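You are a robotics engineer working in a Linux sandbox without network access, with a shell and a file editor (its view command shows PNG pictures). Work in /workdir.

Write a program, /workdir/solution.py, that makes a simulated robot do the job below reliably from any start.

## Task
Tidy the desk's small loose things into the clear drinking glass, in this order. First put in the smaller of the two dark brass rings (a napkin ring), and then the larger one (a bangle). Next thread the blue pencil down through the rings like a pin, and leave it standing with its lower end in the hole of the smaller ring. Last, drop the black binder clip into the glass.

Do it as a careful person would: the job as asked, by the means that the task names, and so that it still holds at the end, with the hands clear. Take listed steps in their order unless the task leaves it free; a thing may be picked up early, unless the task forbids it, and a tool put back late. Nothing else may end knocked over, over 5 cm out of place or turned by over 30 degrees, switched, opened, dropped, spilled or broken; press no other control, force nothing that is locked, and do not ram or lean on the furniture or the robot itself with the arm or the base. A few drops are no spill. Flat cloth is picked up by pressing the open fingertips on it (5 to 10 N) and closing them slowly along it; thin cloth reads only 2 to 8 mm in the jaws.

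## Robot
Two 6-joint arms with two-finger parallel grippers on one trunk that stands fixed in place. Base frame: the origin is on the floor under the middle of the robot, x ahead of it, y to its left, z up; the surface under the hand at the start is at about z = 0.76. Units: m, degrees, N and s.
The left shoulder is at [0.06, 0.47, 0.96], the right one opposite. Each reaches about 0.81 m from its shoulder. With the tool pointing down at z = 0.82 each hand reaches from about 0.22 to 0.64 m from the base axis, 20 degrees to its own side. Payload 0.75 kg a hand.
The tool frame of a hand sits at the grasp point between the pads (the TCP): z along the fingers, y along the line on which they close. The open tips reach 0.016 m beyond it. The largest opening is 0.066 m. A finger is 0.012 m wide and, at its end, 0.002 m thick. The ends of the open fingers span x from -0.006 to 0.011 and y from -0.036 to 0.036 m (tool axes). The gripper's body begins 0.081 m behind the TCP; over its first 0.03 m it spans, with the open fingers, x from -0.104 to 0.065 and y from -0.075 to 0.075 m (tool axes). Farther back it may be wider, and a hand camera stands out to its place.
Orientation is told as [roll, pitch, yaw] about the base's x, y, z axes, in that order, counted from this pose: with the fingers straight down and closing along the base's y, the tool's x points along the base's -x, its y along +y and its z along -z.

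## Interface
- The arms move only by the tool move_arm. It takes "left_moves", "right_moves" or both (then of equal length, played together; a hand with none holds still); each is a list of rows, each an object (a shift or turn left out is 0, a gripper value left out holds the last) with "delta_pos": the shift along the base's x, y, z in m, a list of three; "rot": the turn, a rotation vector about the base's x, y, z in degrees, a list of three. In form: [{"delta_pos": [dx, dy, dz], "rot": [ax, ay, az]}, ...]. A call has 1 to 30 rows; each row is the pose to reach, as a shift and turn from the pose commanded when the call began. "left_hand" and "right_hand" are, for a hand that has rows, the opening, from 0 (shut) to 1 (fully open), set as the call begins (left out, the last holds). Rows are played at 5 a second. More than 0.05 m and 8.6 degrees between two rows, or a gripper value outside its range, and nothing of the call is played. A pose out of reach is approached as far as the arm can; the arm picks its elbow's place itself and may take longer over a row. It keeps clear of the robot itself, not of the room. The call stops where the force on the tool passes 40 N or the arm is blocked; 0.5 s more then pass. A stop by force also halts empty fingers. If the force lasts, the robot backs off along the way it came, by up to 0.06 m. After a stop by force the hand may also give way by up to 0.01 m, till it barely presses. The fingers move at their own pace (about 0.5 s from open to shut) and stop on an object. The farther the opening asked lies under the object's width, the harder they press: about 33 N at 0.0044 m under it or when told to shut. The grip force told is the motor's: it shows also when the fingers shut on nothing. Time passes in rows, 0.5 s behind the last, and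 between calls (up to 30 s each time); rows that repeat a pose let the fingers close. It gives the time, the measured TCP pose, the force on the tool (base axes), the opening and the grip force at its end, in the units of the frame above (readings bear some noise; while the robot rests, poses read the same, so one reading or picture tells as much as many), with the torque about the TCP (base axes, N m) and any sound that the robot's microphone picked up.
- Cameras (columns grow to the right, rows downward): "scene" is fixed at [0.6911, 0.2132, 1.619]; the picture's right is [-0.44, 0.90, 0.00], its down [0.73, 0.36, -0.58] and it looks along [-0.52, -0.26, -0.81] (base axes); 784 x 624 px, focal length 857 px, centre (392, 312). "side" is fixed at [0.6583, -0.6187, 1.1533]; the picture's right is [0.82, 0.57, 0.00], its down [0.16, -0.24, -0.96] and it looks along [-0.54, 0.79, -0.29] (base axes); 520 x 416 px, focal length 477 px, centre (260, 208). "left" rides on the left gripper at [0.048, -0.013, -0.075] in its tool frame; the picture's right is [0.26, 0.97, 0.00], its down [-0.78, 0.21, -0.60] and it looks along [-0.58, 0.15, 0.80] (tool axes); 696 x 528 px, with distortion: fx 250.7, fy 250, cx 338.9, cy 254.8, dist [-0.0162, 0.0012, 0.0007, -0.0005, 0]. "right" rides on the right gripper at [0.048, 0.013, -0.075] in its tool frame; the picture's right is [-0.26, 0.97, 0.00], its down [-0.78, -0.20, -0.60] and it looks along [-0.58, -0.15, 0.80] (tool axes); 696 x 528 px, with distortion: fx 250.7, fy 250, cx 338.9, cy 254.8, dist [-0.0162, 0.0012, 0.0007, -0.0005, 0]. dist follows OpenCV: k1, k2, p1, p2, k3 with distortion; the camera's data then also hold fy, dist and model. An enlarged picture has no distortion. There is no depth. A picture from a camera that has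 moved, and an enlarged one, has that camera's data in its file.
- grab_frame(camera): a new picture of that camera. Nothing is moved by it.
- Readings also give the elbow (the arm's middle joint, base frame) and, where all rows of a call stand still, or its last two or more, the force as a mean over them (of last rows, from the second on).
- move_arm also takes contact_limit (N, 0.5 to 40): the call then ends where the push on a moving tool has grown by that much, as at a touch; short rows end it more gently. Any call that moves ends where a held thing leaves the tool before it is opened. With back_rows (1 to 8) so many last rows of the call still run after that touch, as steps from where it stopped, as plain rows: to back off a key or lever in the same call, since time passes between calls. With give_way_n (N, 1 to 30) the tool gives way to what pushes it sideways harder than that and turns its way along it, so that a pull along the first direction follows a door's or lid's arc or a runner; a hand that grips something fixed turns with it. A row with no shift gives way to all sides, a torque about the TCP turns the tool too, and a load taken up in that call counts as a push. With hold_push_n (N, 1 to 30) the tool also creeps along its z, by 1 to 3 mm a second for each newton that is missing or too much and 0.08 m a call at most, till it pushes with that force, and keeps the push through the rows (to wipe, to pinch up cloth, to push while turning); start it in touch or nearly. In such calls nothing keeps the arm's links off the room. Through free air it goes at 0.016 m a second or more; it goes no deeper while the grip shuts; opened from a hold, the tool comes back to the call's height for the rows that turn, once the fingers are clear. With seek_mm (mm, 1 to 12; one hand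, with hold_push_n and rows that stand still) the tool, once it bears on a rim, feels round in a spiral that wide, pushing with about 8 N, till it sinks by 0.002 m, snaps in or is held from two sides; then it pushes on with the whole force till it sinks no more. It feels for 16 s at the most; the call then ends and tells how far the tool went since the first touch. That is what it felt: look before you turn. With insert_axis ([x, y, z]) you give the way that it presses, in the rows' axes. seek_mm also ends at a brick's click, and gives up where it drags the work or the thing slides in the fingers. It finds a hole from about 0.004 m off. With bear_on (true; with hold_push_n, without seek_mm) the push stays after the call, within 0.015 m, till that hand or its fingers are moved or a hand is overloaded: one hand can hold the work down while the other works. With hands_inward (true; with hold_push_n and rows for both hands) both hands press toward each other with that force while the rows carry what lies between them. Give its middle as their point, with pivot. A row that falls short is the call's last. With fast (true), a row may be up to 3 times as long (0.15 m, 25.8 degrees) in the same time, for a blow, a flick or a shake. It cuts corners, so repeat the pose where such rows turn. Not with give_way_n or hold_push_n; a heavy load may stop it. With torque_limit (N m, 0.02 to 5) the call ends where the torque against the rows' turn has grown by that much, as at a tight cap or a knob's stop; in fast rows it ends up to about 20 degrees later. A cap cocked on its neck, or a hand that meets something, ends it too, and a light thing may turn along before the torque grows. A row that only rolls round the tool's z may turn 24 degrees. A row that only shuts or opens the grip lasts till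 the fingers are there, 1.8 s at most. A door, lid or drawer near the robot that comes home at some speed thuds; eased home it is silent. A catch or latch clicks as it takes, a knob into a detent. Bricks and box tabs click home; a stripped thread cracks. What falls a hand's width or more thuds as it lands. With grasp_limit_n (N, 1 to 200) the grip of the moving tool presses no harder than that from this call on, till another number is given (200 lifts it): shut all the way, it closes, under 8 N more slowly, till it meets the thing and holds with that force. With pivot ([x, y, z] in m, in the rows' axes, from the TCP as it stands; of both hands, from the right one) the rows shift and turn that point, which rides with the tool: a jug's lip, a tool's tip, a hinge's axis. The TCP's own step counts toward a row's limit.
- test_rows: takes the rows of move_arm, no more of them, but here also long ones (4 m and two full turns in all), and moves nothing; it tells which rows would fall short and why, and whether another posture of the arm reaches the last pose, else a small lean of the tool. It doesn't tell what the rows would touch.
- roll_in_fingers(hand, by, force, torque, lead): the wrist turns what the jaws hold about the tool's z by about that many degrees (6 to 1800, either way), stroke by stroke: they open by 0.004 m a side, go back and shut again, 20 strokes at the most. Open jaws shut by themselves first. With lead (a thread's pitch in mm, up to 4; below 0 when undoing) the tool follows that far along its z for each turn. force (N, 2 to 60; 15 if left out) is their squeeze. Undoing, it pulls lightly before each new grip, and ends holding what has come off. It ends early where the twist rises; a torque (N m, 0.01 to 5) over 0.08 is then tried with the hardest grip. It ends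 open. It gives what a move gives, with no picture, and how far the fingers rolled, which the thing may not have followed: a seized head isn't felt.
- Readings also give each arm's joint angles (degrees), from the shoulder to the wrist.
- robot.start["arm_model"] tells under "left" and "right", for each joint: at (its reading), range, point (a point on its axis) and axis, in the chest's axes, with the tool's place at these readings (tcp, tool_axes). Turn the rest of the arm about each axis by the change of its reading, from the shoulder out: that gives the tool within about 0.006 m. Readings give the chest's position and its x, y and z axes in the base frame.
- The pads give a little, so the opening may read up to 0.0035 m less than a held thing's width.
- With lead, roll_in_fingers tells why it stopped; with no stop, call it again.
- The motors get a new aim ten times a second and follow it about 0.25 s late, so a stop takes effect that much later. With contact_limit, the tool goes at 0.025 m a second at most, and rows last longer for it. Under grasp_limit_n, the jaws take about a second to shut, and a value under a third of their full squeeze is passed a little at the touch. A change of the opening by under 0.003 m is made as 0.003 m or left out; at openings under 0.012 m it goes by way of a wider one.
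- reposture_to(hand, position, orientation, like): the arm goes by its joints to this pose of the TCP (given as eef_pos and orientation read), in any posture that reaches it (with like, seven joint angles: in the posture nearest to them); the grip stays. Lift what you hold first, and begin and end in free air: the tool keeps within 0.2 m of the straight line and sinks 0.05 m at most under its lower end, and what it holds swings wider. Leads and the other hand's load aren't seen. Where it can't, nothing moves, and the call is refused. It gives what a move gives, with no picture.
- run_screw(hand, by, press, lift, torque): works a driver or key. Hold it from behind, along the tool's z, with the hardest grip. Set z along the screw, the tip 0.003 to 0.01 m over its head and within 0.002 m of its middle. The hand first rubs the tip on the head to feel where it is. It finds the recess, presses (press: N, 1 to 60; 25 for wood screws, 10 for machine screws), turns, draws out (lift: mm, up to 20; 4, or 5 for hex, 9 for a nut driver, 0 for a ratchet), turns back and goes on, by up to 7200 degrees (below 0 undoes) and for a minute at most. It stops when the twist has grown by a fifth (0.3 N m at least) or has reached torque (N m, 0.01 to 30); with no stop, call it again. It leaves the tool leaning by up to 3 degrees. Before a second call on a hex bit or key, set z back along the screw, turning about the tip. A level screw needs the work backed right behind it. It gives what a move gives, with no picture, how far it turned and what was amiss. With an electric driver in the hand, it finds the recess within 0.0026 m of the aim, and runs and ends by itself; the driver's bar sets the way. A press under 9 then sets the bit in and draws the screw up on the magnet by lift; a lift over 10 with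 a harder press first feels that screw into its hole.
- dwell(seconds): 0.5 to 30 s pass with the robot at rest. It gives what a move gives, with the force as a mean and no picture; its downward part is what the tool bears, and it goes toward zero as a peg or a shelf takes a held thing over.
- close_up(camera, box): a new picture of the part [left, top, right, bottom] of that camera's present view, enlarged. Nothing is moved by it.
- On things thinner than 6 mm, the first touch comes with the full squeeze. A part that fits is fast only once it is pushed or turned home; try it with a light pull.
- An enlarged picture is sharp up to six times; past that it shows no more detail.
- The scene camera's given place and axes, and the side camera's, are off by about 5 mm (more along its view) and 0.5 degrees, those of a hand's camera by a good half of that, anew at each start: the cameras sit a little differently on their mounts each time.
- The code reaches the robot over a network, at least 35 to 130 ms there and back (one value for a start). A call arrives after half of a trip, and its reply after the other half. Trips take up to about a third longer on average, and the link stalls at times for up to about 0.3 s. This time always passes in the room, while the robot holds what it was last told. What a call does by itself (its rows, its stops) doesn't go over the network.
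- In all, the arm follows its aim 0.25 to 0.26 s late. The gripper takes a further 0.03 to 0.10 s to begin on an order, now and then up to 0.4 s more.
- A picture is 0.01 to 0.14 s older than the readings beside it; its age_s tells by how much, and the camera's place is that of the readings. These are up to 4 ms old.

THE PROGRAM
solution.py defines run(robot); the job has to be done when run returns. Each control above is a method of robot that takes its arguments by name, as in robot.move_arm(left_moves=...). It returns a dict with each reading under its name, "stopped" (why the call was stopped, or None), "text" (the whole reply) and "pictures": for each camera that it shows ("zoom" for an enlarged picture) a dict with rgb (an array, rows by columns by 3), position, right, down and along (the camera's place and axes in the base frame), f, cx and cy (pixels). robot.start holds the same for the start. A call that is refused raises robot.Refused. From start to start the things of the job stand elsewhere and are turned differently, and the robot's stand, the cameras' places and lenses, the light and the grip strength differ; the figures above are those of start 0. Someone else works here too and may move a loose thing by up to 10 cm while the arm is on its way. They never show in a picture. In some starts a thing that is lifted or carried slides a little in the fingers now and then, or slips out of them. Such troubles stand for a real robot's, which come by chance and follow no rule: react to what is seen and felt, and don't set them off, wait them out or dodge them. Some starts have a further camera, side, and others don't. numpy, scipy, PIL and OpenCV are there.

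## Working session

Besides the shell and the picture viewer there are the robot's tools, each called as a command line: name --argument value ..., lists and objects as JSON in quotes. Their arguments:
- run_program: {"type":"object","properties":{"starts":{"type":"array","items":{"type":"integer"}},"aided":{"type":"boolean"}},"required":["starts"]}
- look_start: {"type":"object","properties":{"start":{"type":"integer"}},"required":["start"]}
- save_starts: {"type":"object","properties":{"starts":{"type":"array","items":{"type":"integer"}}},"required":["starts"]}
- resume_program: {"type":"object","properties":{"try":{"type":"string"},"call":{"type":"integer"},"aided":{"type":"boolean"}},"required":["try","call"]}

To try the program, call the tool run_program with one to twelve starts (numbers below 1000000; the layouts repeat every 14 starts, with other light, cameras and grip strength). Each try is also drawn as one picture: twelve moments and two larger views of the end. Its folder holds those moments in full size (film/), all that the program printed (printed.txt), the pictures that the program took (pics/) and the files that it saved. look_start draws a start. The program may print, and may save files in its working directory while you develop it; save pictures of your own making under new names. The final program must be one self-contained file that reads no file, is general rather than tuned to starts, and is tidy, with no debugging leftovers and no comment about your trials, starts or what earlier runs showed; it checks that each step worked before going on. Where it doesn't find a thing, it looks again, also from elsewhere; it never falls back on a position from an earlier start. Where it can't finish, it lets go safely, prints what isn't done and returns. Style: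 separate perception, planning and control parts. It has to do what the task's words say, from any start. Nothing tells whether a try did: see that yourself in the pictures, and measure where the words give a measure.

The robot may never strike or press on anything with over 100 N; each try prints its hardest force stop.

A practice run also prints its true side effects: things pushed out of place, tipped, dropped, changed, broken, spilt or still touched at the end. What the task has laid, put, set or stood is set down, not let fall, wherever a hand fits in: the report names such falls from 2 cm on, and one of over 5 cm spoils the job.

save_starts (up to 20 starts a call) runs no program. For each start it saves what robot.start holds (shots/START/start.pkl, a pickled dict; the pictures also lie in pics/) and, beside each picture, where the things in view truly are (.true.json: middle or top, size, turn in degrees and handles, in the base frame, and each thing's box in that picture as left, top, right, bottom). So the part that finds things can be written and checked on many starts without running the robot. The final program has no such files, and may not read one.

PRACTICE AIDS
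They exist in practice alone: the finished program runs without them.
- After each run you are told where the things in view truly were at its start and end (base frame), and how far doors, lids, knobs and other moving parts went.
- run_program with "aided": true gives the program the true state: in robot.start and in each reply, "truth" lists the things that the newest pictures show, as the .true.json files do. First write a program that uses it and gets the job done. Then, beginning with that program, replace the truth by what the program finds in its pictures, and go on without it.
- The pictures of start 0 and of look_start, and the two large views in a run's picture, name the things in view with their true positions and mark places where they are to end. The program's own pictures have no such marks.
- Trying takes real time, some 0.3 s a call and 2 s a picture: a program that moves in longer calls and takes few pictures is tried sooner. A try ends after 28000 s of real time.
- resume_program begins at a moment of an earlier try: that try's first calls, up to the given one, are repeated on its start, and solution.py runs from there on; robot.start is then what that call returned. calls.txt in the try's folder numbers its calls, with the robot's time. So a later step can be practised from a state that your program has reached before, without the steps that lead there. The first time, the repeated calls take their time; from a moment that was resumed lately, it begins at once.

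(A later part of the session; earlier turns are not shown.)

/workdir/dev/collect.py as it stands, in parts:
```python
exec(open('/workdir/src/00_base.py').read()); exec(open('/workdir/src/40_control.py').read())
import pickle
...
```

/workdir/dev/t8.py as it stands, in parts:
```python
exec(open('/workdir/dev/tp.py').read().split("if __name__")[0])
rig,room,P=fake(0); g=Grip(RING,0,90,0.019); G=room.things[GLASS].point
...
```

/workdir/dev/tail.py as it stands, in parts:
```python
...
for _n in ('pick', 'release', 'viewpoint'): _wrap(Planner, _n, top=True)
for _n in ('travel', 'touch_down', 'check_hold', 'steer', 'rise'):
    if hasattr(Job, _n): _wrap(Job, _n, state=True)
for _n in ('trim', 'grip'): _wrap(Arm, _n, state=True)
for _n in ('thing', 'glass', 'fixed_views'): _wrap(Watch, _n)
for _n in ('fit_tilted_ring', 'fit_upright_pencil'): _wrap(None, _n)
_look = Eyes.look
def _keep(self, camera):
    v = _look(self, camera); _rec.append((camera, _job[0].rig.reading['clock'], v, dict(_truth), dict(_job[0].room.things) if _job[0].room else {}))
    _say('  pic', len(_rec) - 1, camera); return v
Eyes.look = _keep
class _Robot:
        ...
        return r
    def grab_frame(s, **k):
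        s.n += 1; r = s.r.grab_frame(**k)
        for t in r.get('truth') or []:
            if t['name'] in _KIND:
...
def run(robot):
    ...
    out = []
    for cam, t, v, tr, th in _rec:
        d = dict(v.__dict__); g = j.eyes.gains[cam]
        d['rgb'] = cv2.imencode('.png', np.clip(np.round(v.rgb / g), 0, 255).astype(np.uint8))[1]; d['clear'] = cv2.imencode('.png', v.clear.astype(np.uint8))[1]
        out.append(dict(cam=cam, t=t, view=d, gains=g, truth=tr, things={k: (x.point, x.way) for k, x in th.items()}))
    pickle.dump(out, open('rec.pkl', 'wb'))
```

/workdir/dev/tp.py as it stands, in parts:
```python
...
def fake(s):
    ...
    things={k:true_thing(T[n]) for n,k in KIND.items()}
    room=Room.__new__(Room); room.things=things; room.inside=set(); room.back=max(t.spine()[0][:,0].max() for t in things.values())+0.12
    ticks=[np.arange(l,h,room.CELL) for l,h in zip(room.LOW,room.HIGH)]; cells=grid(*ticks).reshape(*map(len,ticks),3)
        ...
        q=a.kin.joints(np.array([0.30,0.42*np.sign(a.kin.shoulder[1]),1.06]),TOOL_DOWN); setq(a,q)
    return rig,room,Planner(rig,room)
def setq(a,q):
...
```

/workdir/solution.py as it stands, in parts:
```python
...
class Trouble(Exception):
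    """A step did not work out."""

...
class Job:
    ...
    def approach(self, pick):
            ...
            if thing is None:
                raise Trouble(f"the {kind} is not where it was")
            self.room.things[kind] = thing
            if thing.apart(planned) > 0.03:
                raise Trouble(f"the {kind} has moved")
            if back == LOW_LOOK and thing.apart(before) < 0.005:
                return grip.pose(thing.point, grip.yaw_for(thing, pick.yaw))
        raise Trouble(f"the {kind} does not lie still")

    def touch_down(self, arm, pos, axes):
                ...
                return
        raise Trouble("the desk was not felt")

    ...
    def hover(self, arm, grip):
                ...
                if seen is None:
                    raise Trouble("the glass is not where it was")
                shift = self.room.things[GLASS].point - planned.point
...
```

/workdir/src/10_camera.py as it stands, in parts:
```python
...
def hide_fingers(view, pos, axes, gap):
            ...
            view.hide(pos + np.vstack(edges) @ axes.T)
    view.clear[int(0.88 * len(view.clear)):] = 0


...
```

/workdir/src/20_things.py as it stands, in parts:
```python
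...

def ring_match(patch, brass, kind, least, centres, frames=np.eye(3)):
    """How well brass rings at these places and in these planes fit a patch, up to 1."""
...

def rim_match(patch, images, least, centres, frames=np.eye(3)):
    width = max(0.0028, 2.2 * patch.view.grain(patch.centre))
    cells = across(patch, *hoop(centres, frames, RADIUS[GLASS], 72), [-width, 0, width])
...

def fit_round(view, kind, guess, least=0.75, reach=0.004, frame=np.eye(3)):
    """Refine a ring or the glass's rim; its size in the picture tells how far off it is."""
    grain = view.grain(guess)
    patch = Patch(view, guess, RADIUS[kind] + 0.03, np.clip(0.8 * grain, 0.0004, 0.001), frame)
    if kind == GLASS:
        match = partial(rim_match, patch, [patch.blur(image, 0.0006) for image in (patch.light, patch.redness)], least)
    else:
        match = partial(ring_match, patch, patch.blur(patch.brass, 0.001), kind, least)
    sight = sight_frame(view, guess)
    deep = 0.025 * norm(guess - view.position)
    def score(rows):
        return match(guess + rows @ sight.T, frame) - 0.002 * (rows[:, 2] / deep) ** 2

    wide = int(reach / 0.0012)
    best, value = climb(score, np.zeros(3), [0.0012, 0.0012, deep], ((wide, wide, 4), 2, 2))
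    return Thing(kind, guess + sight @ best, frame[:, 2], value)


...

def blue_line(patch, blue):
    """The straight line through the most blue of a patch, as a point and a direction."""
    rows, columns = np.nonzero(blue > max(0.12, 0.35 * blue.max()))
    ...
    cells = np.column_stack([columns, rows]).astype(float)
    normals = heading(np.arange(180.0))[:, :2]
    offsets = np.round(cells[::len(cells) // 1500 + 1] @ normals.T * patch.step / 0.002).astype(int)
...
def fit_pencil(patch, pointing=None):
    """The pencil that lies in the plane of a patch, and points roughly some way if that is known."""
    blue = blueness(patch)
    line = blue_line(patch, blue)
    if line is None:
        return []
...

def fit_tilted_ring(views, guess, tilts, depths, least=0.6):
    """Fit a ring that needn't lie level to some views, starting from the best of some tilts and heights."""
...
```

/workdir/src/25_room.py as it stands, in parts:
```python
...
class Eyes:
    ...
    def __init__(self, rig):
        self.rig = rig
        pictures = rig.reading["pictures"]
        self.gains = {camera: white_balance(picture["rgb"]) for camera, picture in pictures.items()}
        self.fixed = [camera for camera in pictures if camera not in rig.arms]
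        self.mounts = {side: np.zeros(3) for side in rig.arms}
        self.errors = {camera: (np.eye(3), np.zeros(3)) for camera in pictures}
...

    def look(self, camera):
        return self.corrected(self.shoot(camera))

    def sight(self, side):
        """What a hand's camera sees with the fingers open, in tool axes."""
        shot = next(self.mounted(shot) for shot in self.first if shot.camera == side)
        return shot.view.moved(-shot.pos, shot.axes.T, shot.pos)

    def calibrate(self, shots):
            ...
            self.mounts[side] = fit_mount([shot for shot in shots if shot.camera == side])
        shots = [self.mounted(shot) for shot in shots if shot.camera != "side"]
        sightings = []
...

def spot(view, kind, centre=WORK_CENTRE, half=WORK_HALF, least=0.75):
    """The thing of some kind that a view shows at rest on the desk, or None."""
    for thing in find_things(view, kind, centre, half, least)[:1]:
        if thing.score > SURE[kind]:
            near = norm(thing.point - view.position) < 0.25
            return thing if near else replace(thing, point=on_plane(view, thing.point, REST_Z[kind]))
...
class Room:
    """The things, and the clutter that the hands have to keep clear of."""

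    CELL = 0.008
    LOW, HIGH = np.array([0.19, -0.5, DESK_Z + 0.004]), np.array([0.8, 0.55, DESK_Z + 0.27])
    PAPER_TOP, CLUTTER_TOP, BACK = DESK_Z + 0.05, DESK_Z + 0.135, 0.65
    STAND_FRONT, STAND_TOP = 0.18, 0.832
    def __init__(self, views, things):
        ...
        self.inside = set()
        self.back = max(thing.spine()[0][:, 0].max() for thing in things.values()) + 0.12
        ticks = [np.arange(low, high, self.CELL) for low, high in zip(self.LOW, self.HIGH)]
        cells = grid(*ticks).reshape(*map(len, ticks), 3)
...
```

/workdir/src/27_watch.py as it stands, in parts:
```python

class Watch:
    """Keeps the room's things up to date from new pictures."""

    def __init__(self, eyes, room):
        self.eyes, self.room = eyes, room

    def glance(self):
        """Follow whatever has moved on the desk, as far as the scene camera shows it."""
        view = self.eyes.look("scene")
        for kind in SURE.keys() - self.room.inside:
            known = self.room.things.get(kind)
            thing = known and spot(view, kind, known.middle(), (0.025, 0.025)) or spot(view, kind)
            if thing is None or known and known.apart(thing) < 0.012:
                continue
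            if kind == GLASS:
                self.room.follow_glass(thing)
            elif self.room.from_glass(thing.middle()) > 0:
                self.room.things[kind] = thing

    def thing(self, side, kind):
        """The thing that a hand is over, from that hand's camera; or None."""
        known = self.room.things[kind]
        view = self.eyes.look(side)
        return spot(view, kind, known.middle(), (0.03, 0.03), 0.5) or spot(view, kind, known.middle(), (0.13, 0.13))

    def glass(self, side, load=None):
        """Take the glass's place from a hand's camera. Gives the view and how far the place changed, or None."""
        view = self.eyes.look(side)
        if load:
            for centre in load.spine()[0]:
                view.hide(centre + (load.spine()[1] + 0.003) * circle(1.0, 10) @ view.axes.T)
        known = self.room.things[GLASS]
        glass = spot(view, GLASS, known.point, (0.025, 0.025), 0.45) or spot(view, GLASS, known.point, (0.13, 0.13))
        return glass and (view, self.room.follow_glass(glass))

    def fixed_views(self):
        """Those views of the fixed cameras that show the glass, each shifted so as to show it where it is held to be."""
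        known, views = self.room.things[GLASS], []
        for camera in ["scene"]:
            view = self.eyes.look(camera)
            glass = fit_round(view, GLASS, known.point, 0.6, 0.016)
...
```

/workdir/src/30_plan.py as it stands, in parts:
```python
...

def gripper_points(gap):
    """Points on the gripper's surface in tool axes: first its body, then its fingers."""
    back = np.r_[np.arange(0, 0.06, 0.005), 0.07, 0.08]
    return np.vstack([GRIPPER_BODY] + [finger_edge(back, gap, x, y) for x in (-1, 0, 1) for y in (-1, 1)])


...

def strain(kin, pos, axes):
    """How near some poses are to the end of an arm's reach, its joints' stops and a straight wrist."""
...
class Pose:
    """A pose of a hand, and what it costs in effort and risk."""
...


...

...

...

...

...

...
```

View /workdir/v/a.png

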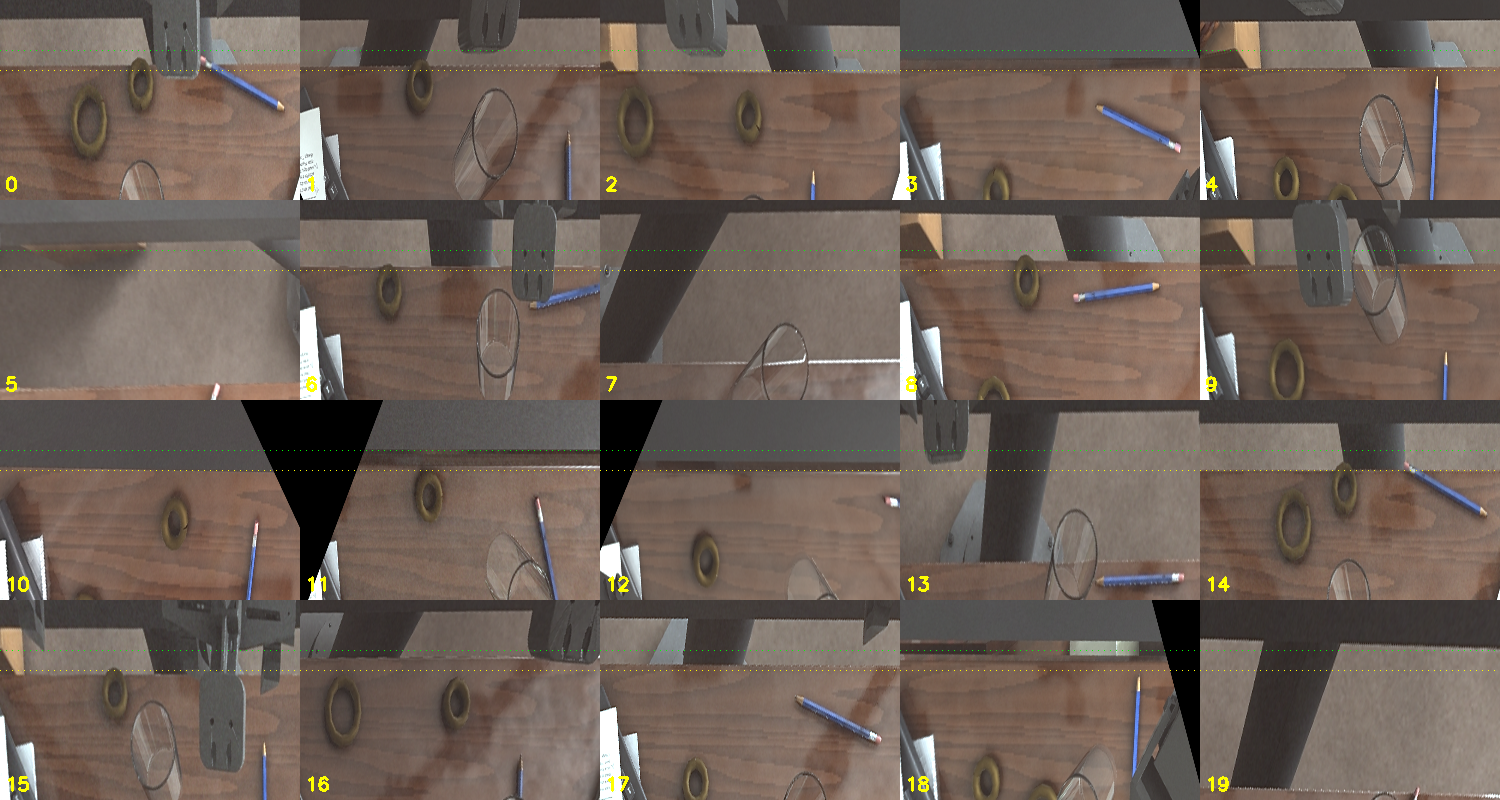

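```bash
cd /workdir && cp -r src bak/src_wall1 && python - <<'E'
# ---------- camera
p='src/10_camera.py'; s=open(p).read()
s=s.replace("    view.clear[int(0.88 * len(view.clear)):] = 0\n","    view.hide(pos + grid([-0.06], np.linspace(-0.15, 0.15, 7), [-0.047, -0.09]) @ axes.T)\n")
open(p,'w').write(s)

# ---------- things
p='src/20_things.py'; s=open(p).read()
a=s.index("def fit_tilted_ring(")
s=s[:a]+'''def facing_patch(view, point, half):
    """A patch that stands square to the line of sight."""
    return Patch(view, point, half, np.clip(0.8 * view.grain(point), 0.0005, 0.001), sight_frame(view, point))


def fit_ring(views, guess, shifts, tilts, least=0.6):
    """Fit a ring that needn't lie level to some views, starting from the best of some shifts and tilts."""
    matches = [round_match(facing_patch(view, guess.point, 0.075), guess.kind, least) for view in views]
    frame = guess.frame()

    def score(rows):
        return np.mean([match(guess.point + rows[:, :3], frame @ tipped(rows[:, 3:])) for match in matches], axis=0)

    rough = grid(*shifts, tilts, tilts)
    best, value = climb(score, rough[np.argmax(score(rough))], [0.002, 0.002, 0.002, 5, 5], (2, 2))
    way = (frame @ tipped(best[None, 3:]))[0, :, 2]
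    return Thing(guess.kind, guess.point + best[:3], way * np.copysign(1, way[2]), value)


def align(view, glass, rings, reach):
    """Move a view so that it shows the glass and the rings in it where they are held to be; gives it and the match."""
    patch = facing_patch(view, glass.point - 0.03 * UP, 0.085 + reach)
    parts = [(thing, round_match(patch, thing.kind, 0.6)) for thing in (glass, *rings)]
    deep = 0.025 * min(norm(glass.point - view.position), 0.3)

    def score(rows):
        centres, spins = glass.point + rows[:, :3] @ patch.axes.T, tipped(rows[:, 3:])
        matches = [match(centres + spins @ (thing.point - glass.point), spins @ thing.frame()) for thing, match in parts]
        return np.mean(matches, axis=0) - 0.003 * (rows[:, 2] / deep) ** 2 - 0.002 * (rows[:, 3:] ** 2).sum(axis=1)

    sideways = np.arange(-reach, reach, 0.002)
    rough = grid(sideways, sideways, deep * np.array([-3, 0, 3]), [0], [0])
    best, value = climb(score, rough[np.argmax(score(rough))], [0.0015, 0.0015, deep, 2, 2], (2, 2, 1))
    shift = patch.axes @ best[:3]
    return view.moved(-shift, tipped(best[None, 3:])[0].T, glass.point + shift), value


def fit_upright_pencil(views, guess, doubt):
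    """Fit a pencil that points down to its lines in some views; the score counts the views that agree."""
    middle = guess.point - 0.08 * guess.way
    planes = []
    for view in views:
        facing = unit(np.cross(guess.way, middle - view.position))
        axes = np.column_stack([facing, guess.way, np.cross(facing, guess.way)])
        for seen in fit_pencil(Patch(view, middle, (0.03 + 4 * doubt, 0.13), 0.0008, axes), guess.way):
            planes.append((view, seen, unit(np.cross(seen.point - view.position, seen.way))))
    frame = guess.frame()

    def pencil(x):
        return replace(guess, point=guess.point + x[:3], way=unit(frame @ [x[3], x[4], 1]))

    def errors(x):
        trial = pencil(x)
        ends = trial.point - np.array([[0.03], [0.12]]) * trial.way
        rows = []
        for view, seen, normal in planes:
            lengthwise = np.cross(normal, unit(seen.point - view.position)) @ (trial.point - view.position)
            rows.append(np.r_[(ends - view.position) @ normal / 0.001, lengthwise / 0.004 * (seen.score > 0.55)])
        return np.reshape(rows, (-1, 3))

    fit = least_squares(lambda x: np.r_[errors(x).ravel(), x / ([doubt] * 3 + [8 * doubt] * 2)], np.zeros(5),
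                        x_scale=0.01, loss="soft_l1")
    return replace(pencil(fit.x), score=float((abs(errors(fit.x)[:, :2]) < 2.5).all(axis=1).sum()))
'''
s=s.replace('''def fit_round(view, kind, guess, least=0.75, reach=0.004, frame=np.eye(3)):
    """Refine a ring or the glass's rim; its size in the picture tells how far off it is."""
    grain = view.grain(guess)
    patch = Patch(view, guess, RADIUS[kind] + 0.03, np.clip(0.8 * grain, 0.0004, 0.001), frame)
    if kind == GLASS:
        match = partial(rim_match, patch, [patch.blur(image, 0.0006) for image in (patch.light, patch.redness)], least)
    else:
        match = partial(ring_match, patch, patch.blur(patch.brass, 0.001), kind, least)
    sight''','''def round_match(patch, kind, least):
    """The function that tells how well a ring or the rim, given by centres and frames, fits a patch."""
    if kind == GLASS:
        return partial(rim_match, patch, [patch.blur(image, 0.0006) for image in (patch.light, patch.redness)], least)
    return partial(ring_match, patch, patch.blur(patch.brass, 0.001), kind, least)


def fit_round(view, kind, guess, least):
    """Refine a level ring or the glass's rim; its size in the picture tells how far off it is."""
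    patch = Patch(view, guess, RADIUS[kind] + 0.03, np.clip(0.8 * view.grain(guess), 0.0004, 0.001))
    match = round_match(patch, kind, least)
    sight''')
s=s.replace('''        return match(guess + rows @ sight.T, frame) - 0.002 * (rows[:, 2] / deep) ** 2

    wide = int(reach / 0.0012)
    best, value = climb(score, np.zeros(3), [0.0012, 0.0012, deep], ((wide, wide, 4), 2, 2))
    return Thing(kind, guess + sight @ best, frame[:, 2], value)
''','''        return match(guess + rows @ sight.T, np.eye(3)) - 0.002 * (rows[:, 2] / deep) ** 2

    best, value = climb(score, np.zeros(3), [0.0012, 0.0012, deep], ((3, 3, 4), 2, 2))
    return Thing(kind, guess + sight @ best, UP, value)
''')
s=s.replace("def ring_match(patch, brass, kind, least, centres, frames=np.eye(3)):","def ring_match(patch, brass, kind, least, centres, frames):")
s=s.replace("def rim_match(patch, images, least, centres, frames=np.eye(3)):\n","def rim_match(patch, images, least, centres, frames):\n    \"\"\"How well the glass's rim at these places and in these planes fits a patch, up to 1.\"\"\"\n")
s=s.replace('''def blue_line(patch, blue):
    """The straight line through the most blue of a patch, as a point and a direction."""''','''def blue_line(patch, blue, slants):
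    """The straight line through the most blue of a patch, at one of some slants to its columns: a point and a way."""''')
s=s.replace("normals = heading(np.arange(180.0))[:, :2]","normals = heading(slants)[:, :2]")
s=s.replace("    line = blue_line(patch, blue)\n","    line = blue_line(patch, blue, np.arange(180.0) if pointing is None else np.arange(-45.0, 46))\n")
s=s.replace('"""The pencil that lies in the plane of a patch, and points roughly some way if that is known."""','"""The pencil that lies in the plane of a patch; if it is known to point roughly along its columns, that way."""')
open(p,'w').write(s)

# ---------- room
p='src/25_room.py'; s=open(p).read()
s=s.replace('''    def look(self, camera):
        return self.corrected(self.shoot(camera))

    def sight(self, side):
        """What a hand's camera sees with the fingers open, in tool axes."""
        shot = next(self.mounted(shot) for shot in self.first if shot.camera == side)
        return shot.view.moved(-shot.pos, shot.axes.T, shot.pos)
''','''    def sight(self, camera):
        """What a camera takes in; for a hand's, in tool axes and with the fingers open."""
        shot = next(shot for shot in self.first if shot.camera == camera)
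        if camera in self.mounts:
            return self.mounted(shot).view.moved(-shot.pos, shot.axes.T, shot.pos)
        return self.corrected(shot)

    def look(self, camera, points=None):
        """A new view; if some points are given, it is enlarged so as just to show them."""
        if points is None:
            return self.corrected(self.shoot(camera))
        arm, sight = self.rig.arms.get(camera), self.sight(camera)
        pixels = sight.project((points - arm.pos) @ arm.axes if arm else points)
        size = np.array(sight.clear.shape[::-1])
        box = np.r_[np.clip(pixels.min(axis=0), 0, size - 80), np.clip(pixels.max(axis=0), 80, size)]
        reply = self.rig.robot.close_up(camera=camera, box=box.astype(int).tolist())
        return self.corrected(self.wrap(camera, reply["pictures"]["zoom"]))
''')
s=s.replace('''        pictures = rig.reading["pictures"]
''','''        pictures = {camera: rig.reading["pictures"][camera] for camera in ("scene", *rig.arms)}
''')
s=s.replace("        self.fixed = [camera for camera in pictures if camera not in rig.arms]\n","")
s=s.replace('shots = [self.mounted(shot) for shot in shots if shot.camera != "side"]','shots = [self.mounted(shot) for shot in shots]')
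s=s.replace('''def spot(view, kind, centre=WORK_CENTRE, half=WORK_HALF, least=0.75):
    """The thing of some kind that a view shows at rest on the desk, or None."""
    for thing in find_things(view, kind, centre, half, least)[:1]:
        if thing.score > SURE[kind]:
''','''def spot(view, kind, centre=WORK_CENTRE, half=WORK_HALF, least=0.75, way=None):
    """The thing of some kind that a view shows at rest on the desk, or None.

    A weaker match will do for one that points the way it is known to.
    """
    for thing in find_things(view, kind, centre, half, least)[:1]:
        familiar = kind not in RADIUS and way is not None and angle_between(thing.way, way) < 15
        if thing.score > SURE[kind] * (0.6 if familiar else 1):
''')
s=s.replace('''        self.back = max(thing.spine()[0][:, 0].max() for thing in things.values()) + 0.12
''','''        depths = np.concatenate([thing.spine()[0][:, 0] for thing in things.values()])
        self.front, self.back = depths.min(), depths.max() + 0.12
''')
s=s.replace('''    """The things, and the clutter that the hands have to keep clear of."""
''','''    """The things, and the clutter that the hands have to keep clear of.

    The desk is trusted to reach no nearer to the robot than the nearest thing on it.
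    """
''')
open(p,'w').write(s)

open('src/27_watch.py','w').write('''

class Watch:
    """Keeps the room's things up to date from new pictures."""

    def __init__(self, eyes, room):
        self.eyes, self.room = eyes, room

    def glance(self, camera="scene"):
        """Follow whatever has moved on the desk, as far as a camera shows it; gives the kinds that were seen."""
        view, seen = self.eyes.look(camera), set()
        for kind in [kind for kind in SURE if kind not in self.room.inside]:
            known = self.room.things.get(kind)
            thing = known and spot(view, kind, known.middle(), (0.025, 0.025)) or spot(view, kind)
            if thing is None or kind != GLASS and self.room.from_glass(thing.middle()) < 0:
                continue
            seen.add(kind)
            if known and known.apart(thing) < 0.012:
                continue
            if kind == GLASS:
                self.room.follow_glass(thing)
            else:
                self.room.things[kind] = thing
        return seen

    def thing(self, side, kind):
        """The thing that a hand is over, from that hand's camera; or None."""
        known = self.room.things[kind]
        view = self.eyes.look(side)
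        return (spot(view, kind, known.middle(), (0.03, 0.03), 0.5, known.way)
                or spot(view, kind, known.middle(), (0.13, 0.13)))

    def glass(self, side, load):
        """Take the glass's place from the camera of a hand with a load; gives how far it changed, or None."""
        view = self.eyes.look(side)
        centres, radius = load.spine()
        for centre in centres:
            view.hide(centre + (radius + 0.003) * circle(1.0, 10) @ view.axes.T)
        known = self.room.things[GLASS].point
        glass = spot(view, GLASS, known, (0.025, 0.025), 0.4) or spot(view, GLASS, known, (0.13, 0.13))
        return glass and self.room.follow_glass(glass)

    def aligned(self, camera, top=0.03):
        """A list of one enlarged view of the glass that agrees with the room; it is empty if the glass isn't seen."""
        glass, reach = self.room.things[GLASS], 0.02 if camera == "scene" else 0.035
        rings = [self.room.things[kind] for kind in (RING, BANGLE) if kind in self.room.inside]
        box = glass.point + np.vstack([circle(0.04 + reach, 8) + height * UP for height in (-0.08, top)])
        view, match = align(self.eyes.look(camera, box), glass, rings, reach)
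        return [view] if match > 0.33 else []

    def ring_in_glass(self, views, kind):
        """A ring that some views show in the glass or on its mouth, however it lies; or None."""
        glass = self.room.things[GLASS].point
        sideways = np.arange(-2, 3) * 0.004
        if kind == RING:
            guess = Thing(kind, glass + (FLOOR_Z + TUBE - REST_Z[GLASS]) * UP)
            ring = fit_ring(views, guess, (sideways, sideways, [0, 0.008, 0.016]), np.arange(-60, 61, 20))
        else:
            ring = fit_ring(views, Thing(kind, glass), ([0], [0], np.arange(-0.03, 0.011, 0.004)), np.arange(-80, 81, 10))
        return ring if ring.score > 0.35 else None
''')
E
python - <<'E'
p='/workdir/src/30_plan.py'; s=open(p).read()
s=s.replace('''def gripper_points(gap):
    """Points on the gripper's surface in tool axes: first its body, then its fingers."""
    back = np.r_[np.arange(0, 0.06, 0.005), 0.07, 0.08]
    return np.vstack([GRIPPER_BODY] + [finger_edge(back, gap, x, y) for x in (-1, 0, 1) for y in (-1, 1)])
''','''def gripper_points(gap, load=None):
    """Points of the gripper in tool axes: first its body, then its fingers, then what they hold."""
    back = np.r_[np.arange(0, 0.06, 0.005), 0.07, 0.08]
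    fingers = [finger_edge(back, gap, x, y) for x in (-1, 0, 1) for y in (-1, 1)]
    return np.vstack([GRIPPER_BODY, *fingers, *(load.spine()[:1] if load else ())])
''')
s=s.replace('''def strain(kin''','''def arm_points(kin, pos, axes, gap):
    """Points on the gripper and the forearm, in the room for one pose or many."""
    elbow, wrist = kin.chain(kin.joints(pos, axes))[:2]
    fore = np.linspace(wrist, elbow, 12, axis=-2)
    sleeve = [fore + offset for offset in 0.03 * np.vstack([np.eye(3), -np.eye(3)])]
    return np.concatenate([in_room(gripper_points(gap), pos, axes), *sleeve], axis=-2)


def shaded(points, eye, marks):
    """For some sets of points: the share of some marks that each hides from an eye."""
    rays, lengths = unit(marks - eye), np.linalg.norm(marks - eye, axis=-1)
    along = (points - eye) @ rays.T
    aside = ((points - eye) ** 2).sum(axis=-1, keepdims=True) - along ** 2
    return ((aside < 0.014 ** 2) & (along < lengths)).any(axis=-2).mean(axis=-1)


def strain(kin''')
s=s.replace('''    """A pose of a hand, and what it costs in effort and risk."""
    pos: np.ndarray = None
    axes: np.ndarray = None
    cost: float = np.inf
''','''    """A pose of a hand, what it costs in effort and risk, and the places from which to look on the way to it."""
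    pos: np.ndarray = None
    axes: np.ndarray = None
    cost: float = np.inf
    stations: np.ndarray = None
''')
a=s.index("    def __init__(self, rig, room):"); b=s.index("    def room_for(")
s=s[:a]+'''    RELAY_COST = 6.0

    def __init__(self, rig, room, eyes):
        self.rig, self.room = rig, room
        self.scene_eye = eyes.sight("scene").position
        self.sights = {side: eyes.sight(side) for side in rig.arms}
        self.failed = []
        self.relief = None

    def other_arm(self, arm, also=()):
        """A tree of points on the other arm, as it stands and at some further poses of its hand."""
        other = self.rig.other(arm)
        poses = [(other.pos, other.axes), *also]
        return cKDTree(np.vstack([arm_points(other.kin, *pose, other.gap) for pose in poses]))

'''+s[b:]
s=s.replace("    RELAY_COST = 6.0\n\n    def relay(","    def relay(")
s=s.replace("def cost(self, arm, pos, axes, gap, base=0.0, margin=0.005, **how):","def cost(self, arm, pos, axes, gap, base=0.0, margin=0.005, load=None, **how):")
s=s.replace("self.room_for(arm, pos[free], axes[free], gripper_points(gap), **how)","self.room_for(arm, pos[free], axes[free], gripper_points(gap, load), **how)")
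s=s.replace('''        cost = self.cost(arm, pos, axes, gap, (grip.pitch / 35) ** 2 + (grip.askew / 15) ** 2, skip=grip.kind)
''','''        tips = in_room(TIP + np.array([[0, -gap / 2, 0], [0, gap / 2, 0]]), pos, axes)
        over_edge = np.clip((self.room.front + 0.012 - tips[..., 0].min(axis=-1)) / 0.012, 0, 1)
        grazing = max(grip.pitch - 15, 0) / 15
        base = (grip.pitch / 35) ** 2 + (grip.askew / 15) ** 2 + grazing ** 2 + 2 * over_edge
        cost = self.cost(arm, pos, axes, gap, base, skip=grip.kind)
''')
a=s.index("    def relay("); b=s.index("        onward = np.full")
s=s[:a]+'''    def free_places(self, kind):
        """Places on the desk with room for a thing, and how it is turned at each."""
        room = self.room
        rows = grid(np.arange(0.26, 0.6, 0.04), np.arange(-0.24, 0.25, 0.04), [REST_Z[kind]], np.arange(0, 360, 30))
        points, turns = rows[:, :3], rows[:, 3]
        shape = Thing(kind, np.zeros(3), UP if kind in RADIUS else heading(0)).spine()[0]
        spines = in_room(shape, points, axis_turn(2, turns))
        gaps = [room.from_clutter(spines, kind), room.from_glass(spines) - 0.01, spines[..., 0] - room.front]
        free = np.min(gaps, axis=(0, 2)) > 0.025
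        return points[free], turns[free]

    def resting_place(self, arm, grip):
        """A pose near by in which to set down what a hand holds."""
        points, turns = self.free_places(grip.kind)
        cost = self.desk_cost(arm, grip, points, turns - grip.round) + np.linalg.norm(points - arm.pos, axis=1) / 0.1
        return cheapest([Pose()] + [Pose(*grip.pose(points[i], turns[i] - grip.round), cost[i]) for i in np.argsort(cost)[:1]])

    def relay(self, kind, picks, releases):
        """The best pick that only moves a thing to a free place on the desk."""
        points, turns = self.free_places(kind)
'''+s[b:]
a=s.index("    def release(self"); b=s.index("    def lowered(")
s=s[:a]+'''    def release(self, arm, grip):
        """The best pose in which to let go of a thing in the glass."""
        ways = {RING: self.ring_releases, BANGLE: self.bangle_releases,
                PENCIL: self.pencil_releases, CLIP: self.clip_releases}
        pos, axes, cost = ways[grip.kind](arm, grip)
        best = np.argsort(cost)[:30]
        pos, axes, cost = pos[best], axes[best], cost[best]
        stations = self.stations(arm, grip, pos, axes)
        cost = cost + 0.5 * np.max([self.cost(arm, station, axes, HELD_GAP[grip.kind], load=grip.hold(), skip=grip.kind,
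                                              hollow=True) for station in stations], axis=0)
        best = np.argmin(cost)
        return Pose(pos[best], axes[best], cost[best], stations[:, best])

    def stations(self, arm, grip, pos, axes):
        """The places on the way to some release poses: two with a good view of the glass, and one right over it."""
        glass = self.room.things[GLASS].point
        centres, radius = grip.hold().spine()
        hang = radius - (centres @ np.swapaxes(axes, 1, 2))[..., 2].min(axis=1)
        if grip.kind == PENCIL:
            return at_height(pos, glass[2] + hang + 0.055)[None]
        lookouts = [glass - axes @ [0.022, 0, back] for back in (0.12, 0.08)]
        lookouts = [arm.kin.within_reach(at_height(p, np.maximum(p[:, 2], glass[2] + hang + 0.025)), axes) for p in lookouts]
        return np.array([*lookouts, at_height(pos, np.maximum(pos[:, 2], glass[2] + hang + 0.012))])

'''+s[b:]
s=s.replace('''        base = base + 0.3 * strain(arm.kin, pos + 0.03 * UP - 0.01 * axes[..., 2], axes)
''','')
a=s.index("    def pencil_releases("); b=s.index("    def clip_releases(")
s=s[:a]+'''    def pencil_releases(self, arm, grip):
        """The pencil goes in nearly upright, down to the glass's floor, and in view of the scene camera."""
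        glass = self.room.things[GLASS].point
        axes = tool_axes(YAWS, grip.pitch + (85 if grip.round else -85))
        pos = at_height(glass, FLOOR_Z) - axes @ grip.hold().point
        hidden = [shaded(arm_points(arm.kin, pos + rise * UP, axes, HELD_GAP[PENCIL]), self.scene_eye, self.marks())
                  for rise in (0.0, 0.06, 0.13)]
        base = 10 * np.mean(hidden, axis=0) + ((grip.back - 0.12) / 0.03) ** 2
        return pos, axes, self.cost(arm, pos, axes, DROP_GAP[PENCIL], base, margin=0.008, skip=PENCIL)

    def pencil_line(self, arm):
        """The way that the pencil is to point: through both rings, and leaning a little away from the hand."""
        ring, bangle = self.room.things[RING], self.room.things[BANGLE]
        away = unit(arm.axes[:, 2] * LEVEL)
        return unit(ring.point - bangle.point - 0.007 * (away - (away @ bangle.way) * bangle.way))

'''+s[b:]
a=s.index("    def viewpoint("); b=s.index("    def route(")
s=s[:a]+'''    def marks(self):
        """Points on the glass's rim and axis, which a camera has to see to tell what goes on there."""
        glass = self.room.things[GLASS]
        return np.vstack([glass.spine()[0][::2], glass.point + np.linspace(-0.075, 0.03, 8)[:, None] * UP])

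    def viewpoint(self, arm, unlike, also=()):
        """A pose from which a hand's camera looks down at the glass, from another side than some eyes do."""
        sight, glass = self.sights[arm.side], self.room.things[GLASS].point
        marks = np.vstack([self.marks(), glass + np.linspace(0.04, 0.12, 6)[:, None] * UP])
        azimuth, elevation, distance, lift, aside = grid(np.arange(0, 360, 15), [32, 42, 52], [0.19, 0.23, 0.28],
                                                         [14, 28, 42], [-25, 0, 25]).T
        eyes = glass + 0.01 * UP - distance[:, None] * tool_axes(azimuth, 90 - elevation)[..., 2]
        axes = tool_axes(azimuth + aside, 90 - elevation - lift)
        pos = eyes - axes @ sight.position
        missed = 1 - sight.shows((marks - pos[:, None]) @ axes).mean(axis=1)
        base = np.where(missed < 0.4, 15 * missed, np.inf) + (distance - 0.19) / 0.06 + (aside / 35) ** 2
        for eye in unlike:
            base = base + 8 * (heading(azimuth) @ unit((glass - eye) * LEVEL)) ** 2
        cost = self.cost(arm, pos, axes, FULL_GAP, base, margin=0.018, also=also)
        best, other = np.argsort(cost)[:200], self.other_arm(arm, also).data
        cost = (cost[best] + [15 * shaded(other, eye, marks) for eye in eyes[best]]
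                + 15 * shaded(arm_points(arm.kin, pos[best], axes[best], FULL_GAP), self.scene_eye, marks))
        best = best[np.argmin(cost)]
        return Pose(pos[best], axes[best], cost.min())

'''+s[b:]
s=s.replace("        points = np.vstack([gripper_points(max(gap, arm.gap))] + ([load.spine()[0]] if load else []))\n","        points = gripper_points(max(gap, arm.gap), load)\n")
s=s.replace("            if space > 0.025:\n                break","            if space > (0.04 if load else 0.03):\n                break")
open(p,'w').write(s)

p='/workdir/src/40_control.py'; s=open(p).read()
s=s.replace('''    ROWS_PER_CALL = 28
''','''    ROWS_PER_CALL = 24
''')
s=s.replace('''                self.command = q + droop + self.slack * play
                pos, axes = self.kin.chain(self.command)[2:]
                rows.append((pos - from_pos, turn_between(from_axes, axes)))
                before = q
''','''                commands = [self.command, q + droop + self.slack * play]
                pos, axes = self.kin.chain(commands)[2:]
                parts = 1 + int(max(norm(pos[1] - pos[0]) / 0.047, norm(turn_between(*axes)) / 8.2))
                for pos, axes in zip(*self.kin.chain(np.linspace(*commands, parts + 1)[1:])[2:]):
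                    rows.append((pos - from_pos, turn_between(from_axes, axes)))
                self.command, before = commands[1], q
''')
open(p,'w').write(s)
E
cat > src/50_job.py <<'E'

# ======================================================================================
# The job
# ======================================================================================

ORDER = (RING, BANGLE, PENCIL, CLIP)
LOOKOUTS = ((0.31, 0.2, 1.04), (0.47, 0.2, 1.04), (0.36, 0.32, 1.04), (0.4, 0.12, 1.02))
PARK = (0.3, 0.42, 1.06)
TRIES = 7


class Trouble(Exception):
    """A step did not work out."""


def own_side(arm, place):
    return np.array(place) * [1, np.sign(arm.kin.shoulder[1]), 1]


class Job:
    def __init__(self, robot):
        self.rig = Rig(robot)
        self.eyes = Eyes(self.rig)
        self.room = self.watch = self.planner = None
        self.held = None

    def survey(self):
        shots = list(self.eyes.first)
        for count, place in enumerate(LOOKOUTS):
            for arm in self.rig.arms.values():
                arm.follow(in_rows(arm.kin, np.linspace(arm.q, arm.kin.joints(own_side(arm, place), TOOL_DOWN), 40)))
            shots += [self.eyes.shoot(camera) for camera in self.eyes.gains]
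            things = self.eyes.calibrate(shots) if count else {}
            if len(things) == len(SURE):
                break
        if GLASS not in things:
            raise Trouble("the glass was not found")
        self.room = Room([self.eyes.corrected(shot) for shot in shots], things)
        self.watch, self.planner = Watch(self.eyes, self.room), Planner(self.rig, self.room, self.eyes)

    def travel(self, arm, pos, axes, gap=None):
        load = self.held.grip.hold() if self.held and self.held.arm is arm else None
        rows = self.planner.route(arm, pos, axes, gap or arm.gap, load)
        if rows is None:
            raise Trouble("there is no free way for the arm")
        arm.follow(rows, gap)

    def park(self, *arms):
        for arm in arms or self.rig.arms.values():
            if norm(arm.pos - own_side(arm, PARK)) > 0.03:
                self.travel(arm, own_side(arm, PARK), TOOL_DOWN)

    def holds(self, pick):
        return abs(pick.arm.gap - HELD_GAP[pick.grip.kind]) < (0.0045 if pick.grip.kind == PENCIL else 0.006)

    def check_hold(self):
        if not self.holds(self.held):
            raise Trouble(f"the {self.held.grip.kind} has slipped")

    def approach(self, pick):
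        arm, grip, kind = pick.arm, pick.grip, pick.grip.kind
        planned = thing = self.room.things[kind]
        for back in (HIGH_LOOK, LOW_LOOK, LOW_LOOK, LOW_LOOK):
            pos, axes = grip.pose(thing.point, grip.yaw_for(thing, pick.yaw))
            lookout = arm.kin.within_reach(pos - back * axes[:, 2], axes)
            if back == HIGH_LOOK:
                self.travel(arm, lookout, axes, FREE_GAP[kind])
            else:
                arm.line(lookout, axes)
            before, thing = thing, self.watch.thing(arm.side, kind)
            if thing is None:
                del self.room.things[kind]
                raise Trouble(f"the {kind} is not where it was")
            self.room.things[kind] = thing
            if thing.apart(planned) > 0.04:
                raise Trouble(f"the {kind} has moved")
            if back == LOW_LOOK and thing.apart(before) < 0.005:
                return grip.pose(thing.point, grip.yaw_for(thing, pick.yaw))
        raise Trouble(f"the {kind} does not lie still")

    def touch_down(self, arm, pos, axes):
        arm.line(pos + 0.02 * UP, axes)
        arm.trim(pos + 0.02 * UP)
        arm.line(pos + 0.002 * UP, step=0.007)
        for _ in range(4):
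            height = arm.pos[2]
            arm.line(at_height(arm.pos, height - 0.005))
            if height - arm.pos[2] < 0.0025:
                return
        raise Trouble("the desk was not felt")

    def rise(self, arm, height):
        arm.line(arm.kin.within_reach(arm.pos + height * UP, arm.axes), step=0.012)

    def take(self, pick):
        arm, kind = pick.arm, pick.grip.kind
        self.touch_down(arm, *self.approach(pick))
        arm.grip(0.0)
        for _ in range(4):
            if arm.gap > HELD_GAP[kind] + 0.006:
                self.rise(arm, 0.002)
        if not self.holds(pick):
            arm.grip(FREE_GAP[kind])
            raise Trouble(f"the fingers missed the {kind}")
        self.held = pick
        del self.room.things[kind]
        self.rise(arm, 0.03)
        self.check_hold()

    def set_down(self, place):
        arm, grip = self.held.arm, self.held.grip
        self.travel(arm, arm.kin.within_reach(place.pos + 0.04 * UP, place.axes), place.axes)
        self.touch_down(arm, place.pos, place.axes)
        self.let_go(FREE_GAP[grip.kind])
        self.room.things[grip.kind] = grip.hold().placed(place.pos, place.axes)
        self.rise(arm, 0.04)

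    def let_go(self, gap):
        arm, self.held = self.held.arm, None
        arm.grip(gap)

    def hover(self, arm, grip):
        for _ in range(4):
            release, planned = self.planner.release(arm, grip), self.room.things[GLASS].point
            if not np.isfinite(release.cost):
                raise Trouble(f"the {grip.kind} can't be brought to the glass as it is held")
            shift = np.zeros(3)
            for count, station in enumerate([*release.stations, *release.stations[-1:].repeat(3, axis=0)]):
                if count:
                    arm.line(station + shift, release.axes)
                else:
                    self.travel(arm, station, release.axes)
                if count >= 2:
                    arm.trim(station + shift)
                self.check_hold()
                change = self.watch.glass(arm.side, grip.hold().placed(arm.pos, arm.axes))
                if change is None:
                    self.watch.glance()
                    break
                shift = self.room.things[GLASS].point - planned
                if norm(shift) > 0.03 or count and change > 0.012:
                    break
                if count >= 2 and change < 0.003:
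                    rim = (self.room.things[GLASS].point[2] - REST_Z[GLASS]) * UP
                    return replace(release, pos=release.pos + shift * LEVEL + rim, stations=release.stations + shift)
        raise Trouble("the glass does not stand still, or is not to be seen")

    def put_in(self, arm, grip):
        release = self.hover(arm, grip)
        halfway = (release.pos + release.stations[-1]) / 2
        arm.line(halfway, release.axes, step=0.008)
        arm.trim(halfway)
        arm.line(release.pos, step=0.006)
        arm.trim(release.pos, within=0.0015, tries=2)
        self.check_hold()
        self.let_go(DROP_GAP[grip.kind])
        for station in release.stations[:0:-1]:
            arm.line(station, release.axes, step=0.012)
        views = self.watch.aligned(arm.side)
        self.park(arm)
        return views

    def post(self, observer, unlike, also=()):
        view = self.planner.viewpoint(observer, unlike, also)
        if not np.isfinite(view.cost):
            raise Trouble("no hand can look at the glass")
        self.travel(observer, view.pos, view.axes, FULL_GAP)

    def two_views(self, observer, views=(), top=0.03):
        views = [*views, *self.watch.aligned("scene", top)]
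        tried = [view.position for view in views]
        for _ in range(3):
            if len(views) < 2:
                self.post(observer, tried)
                tried.append(observer.pos)
                views += self.watch.aligned(observer.side, top)
        if not views:
            raise Trouble("the glass is not to be seen")
        return views

    def thread(self, arm, grip):
        observer, hold = self.rig.other(arm), grip.hold()
        release = self.planner.release(arm, grip)
        self.travel(arm, release.stations[0], release.axes)
        self.post(observer, [self.planner.scene_eye], [(release.pos, release.axes)])
        views = self.two_views(observer, self.watch.aligned(observer.side, 0.2), 0.2)
        pencil = fit_upright_pencil(views, hold.placed(arm.pos, arm.axes), 0.015)
        if pencil.score < 2:
            raise Trouble("the pencil is not to be seen over the glass")
        way = self.planner.pencil_line(arm)
        for back in (0.1, 0.05, 0.022, -0.002):
            tip = self.room.things[RING].point - back * way
            for _ in range(3):
                hold = pencil.held(arm.pos, arm.axes)
                axes = aimed(arm.axes, hold.way, way) if angle_between(pencil.way, way) > 2.5 else arm.axes
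                arm.line(tip - axes @ hold.point, axes, step=0.01)
                arm.trim(tip - arm.axes @ hold.point, within=0.0015, tries=2)
                self.check_hold()
                views = self.watch.aligned(observer.side, 0.15) + self.watch.aligned("scene", 0.15)
                if not views:
                    raise Trouble("the glass is not where it was")
                pencil = fit_upright_pencil(views, hold.placed(arm.pos, arm.axes), 0.004)
                if norm((pencil.point - tip) * [1, 1, 0.5]) < 0.004:
                    break
        self.let_go(DROP_GAP[PENCIL])
        arm.line(arm.pos - 0.07 * arm.axes[:, 2])
        self.park(arm)
        return self.watch.aligned(observer.side, 0.1)

    def inspect(self, kind, views):
        observer = min(self.rig.arms.values(), key=lambda arm: norm(arm.pos - self.room.things[GLASS].point))
        views = self.two_views(observer, views, 0.1 if kind == PENCIL else 0.03)
        if kind in RADIUS:
            thing = self.watch.ring_in_glass(views, kind)
        elif kind == PENCIL:
            thing = fit_upright_pencil(views, Thing(kind, self.room.things[RING].point - TUBE * UP, -UP), 0.015)
        else:
            thing = Thing(kind, self.room.things[GLASS].point)
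        if thing:
            self.room.things[kind] = thing
            self.room.inside.add(kind)

    def search(self, kind):
        for place in LOOKOUTS:
            for arm in self.rig.arms.values():
                self.travel(arm, own_side(arm, place), TOOL_DOWN, FULL_GAP)
                seen = self.watch.glance(arm.side)
                self.park(arm)
                if kind in seen:
                    return
        raise Trouble(f"the {kind} was not found")

    def clear_hands(self):
        if self.held and self.held.arm.gap > 0.002:
            place = self.planner.resting_place(self.held.arm, self.held.grip)
            if not np.isfinite(place.cost):
                raise Trouble("there is no place to set the thing down")
            self.set_down(place)
        self.held = None
        self.park()

    def attempt(self, kind):
        self.clear_hands()
        self.watch.glance()
        if kind not in self.room.things:
            self.search(kind)
        pick = self.planner.pick(kind)
        if not np.isfinite(pick.cost):
            raise Trouble(f"the {kind} can't be reached")
        self.planner.failed.append(pick)
        self.take(pick)
        if pick.relay:
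            self.set_down(pick.relay)
        else:
            self.inspect(kind, (self.thread if kind == PENCIL else self.put_in)(pick.arm, pick.grip))

    def do(self, kind):
        for _ in range(TRIES):
            try:
                self.attempt(kind)
            except (Trouble, Blocked) as trouble:
                print(trouble)
            if kind in self.room.inside:
                return
        raise Trouble(f"the {kind} is not in the glass")


def run(robot):
    job = Job(robot)
    job.survey()
    for kind in ORDER:
        job.do(kind)
    job.clear_hands()
E
python - <<'E'
p='/workdir/dev/tail.py'; s=open(p).read()
s=s.replace("for _n in ('travel', 'touch_down', 'check_hold', 'steer', 'rise'):","for _n in ('travel', 'touch_down', 'attempt', 'set_down', 'search'):")
s=s.replace("for _n in ('thing', 'glass', 'fixed_views'): _wrap(Watch, _n)","for _n in ('thing', 'glass', 'glance'): _wrap(Watch, _n)")
s=s.replace("for _n in ('fit_tilted_ring', 'fit_upright_pencil'): _wrap(None, _n)","""for _n in ('fit_ring', 'fit_upright_pencil'): _wrap(None, _n)
_align = align
def align(view, *a):
    v, m = _align(view, *a); g = a[0].point
    _say('align', f'{m:.2f}', 'shift', (1000 * (view.position + view.axes @ v.axes.T @ (g - v.position) - g)).round(1), 'tilt', turn_between(view.axes, v.axes).round(1), f'grain {1000 * v.grain(g):.2f}')
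    _rec[-1] = _rec[-1][:5] + ((v.position, v.axes, m),)
    return v, m""")
s=s.replace("def _keep(self, camera):\n    v = _look(self, camera);","def _keep(self, camera, points=None):\n    v = _look(self, camera, points);")
s=s.replace("_rec.append((camera, _job[0].rig.reading['clock'], v, dict(_truth), dict(_job[0].room.things) if _job[0].room else {}))","_rec.append((camera, _job[0].rig.reading['clock'], v, dict(_truth), dict(_job[0].room.things) if _job[0].room else {}, None))")
s=s.replace("    def grab_frame(s, **k):\n        s.n += 1; r = s.r.grab_frame(**k)\n","    def grab_frame(s, **k): return s.seen(s.r.grab_frame(**k))\n    def close_up(s, **k): return s.seen(s.r.close_up(**k))\n    def seen(s, r):\n        s.n += 1\n")
s=s.replace("for cam, t, v, tr, th in _rec:","for cam, t, v, tr, th, al in _rec:").replace("out.append(dict(cam=cam,","out.append(dict(al=al, cam=cam,")
s=s.replace("_say('  pic', len(_rec) - 1, camera); return v","_say('  pic', len(_rec) - 1, camera, 'call', _job[0].rig.robot.n); return v")
open(p,'w').write(s)
p='/workdir/dev/tp.py'; s=open(p).read()
s=s.replace("room.back=max(t.spine()[0][:,0].max() for t in things.values())+0.12","room.back=max(t.spine()[0][:,0].max() for t in things.values())+0.12; room.front=min(t.spine()[0][:,0].min() for t in things.values()); eyes=Eyes(rig)")
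s=s.replace("Planner(rig,room)","Planner(rig,room,eyes)")
open(p,'w').write(s)
E
dev/mk.sh; time python dev/tp.py 0 3 5 7 2>&1 | cut -c1-200
```

```text
0 napkin r yaw 180 p 0.0 r90.0 b0.019 cost 1.9 [0.6s] rel (180, 0) z 0.814 c 1.9
0 bangle r yaw 200 p 0.0 r-90.0 b0.029 cost 0.1 [0.6s] rel (300, 0) z 0.854 c 0.1
0 pencil l yaw 73 p 0.0 r0.0 b0.12 cost 5.7 [1.1s] rel (160, -85) z 0.772 c 2.1
0 binder r yaw 284 p -38.0 r180.0 b0.001 cost 6.4 [3.8s] rel (20, 40) z 0.854 c 4.2
3 napkin r yaw 300 p -10.0 r90.0 b0.019 cost 8.0 [0.5s] rel (190, -10) z 0.818 c 7.9
3 bangle r yaw 10 p 0.0 r90.0 b0.029 cost 0.2 [0.5s] rel (150, 0) z 0.854 c 0.2
3 pencil l yaw 256 p 0.0 r0.0 b0.14 cost 1.6 [1.2s] rel (50, -85) z 0.772 c 1.4
3 binder r yaw 259 p -38.0 r25.0 b0.001 cost 21.0 [3.8s] RELAY [ 0.34 -0.08  0.77] 150
3 binder l yaw 150 p -20.0 r0.0 b0.001 cost 6.0 [3.6s] rel (250, 30) z 0.854 c 5.6
5 napkin r yaw 30 p 0.0 r90.0 b0.019 cost 2.5 [0.4s] rel (150, 0) z 0.814 c 1.9
5 bangle r yaw 250 p 0.0 r90.0 b0.029 cost 0.1 [0.4s] rel (100, 0) z 0.854 c 0.1
5 pencil l yaw 330 p 10.0 r0.0 b0.14 cost 1.1 [0.9s] rel (180, -75) z 0.772 c 0.9
5 binder r yaw 9 p 10.0 r168.0 b0.001 cost 16.4 [3.1s] RELAY [ 0.38 -0.16  0.77] -30
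5 binder r yaw 150 p -38.0 r180.0 b0.001 cost 5.3 [3.0s] rel (20, 40) z 0.854 c 4.1
7 napkin r yaw 10 p 0.0 r90.0 b0.019 cost 1.9 [0.5s] rel (80, 0) z 0.814 c 1.9
7 bangle r yaw 290 p 0.0 r90.0 b0.029 cost 0.1 [0.4s] rel (70, 0) z 0.854 c 0.1
7 pencil l yaw 334 p 20.0 r180.0 b0.12 cost 8.5 [0.9s] rel (260, 105) z 0.772 c 3.8
7 binder r yaw 39 p 30.0 r0.0 b0.001 cost 7.9 [3.1s] rel (150, -40) z 0.854 c 5.1
real	0m30.475s
user	0m30.235s
sys	0m0.498s
```

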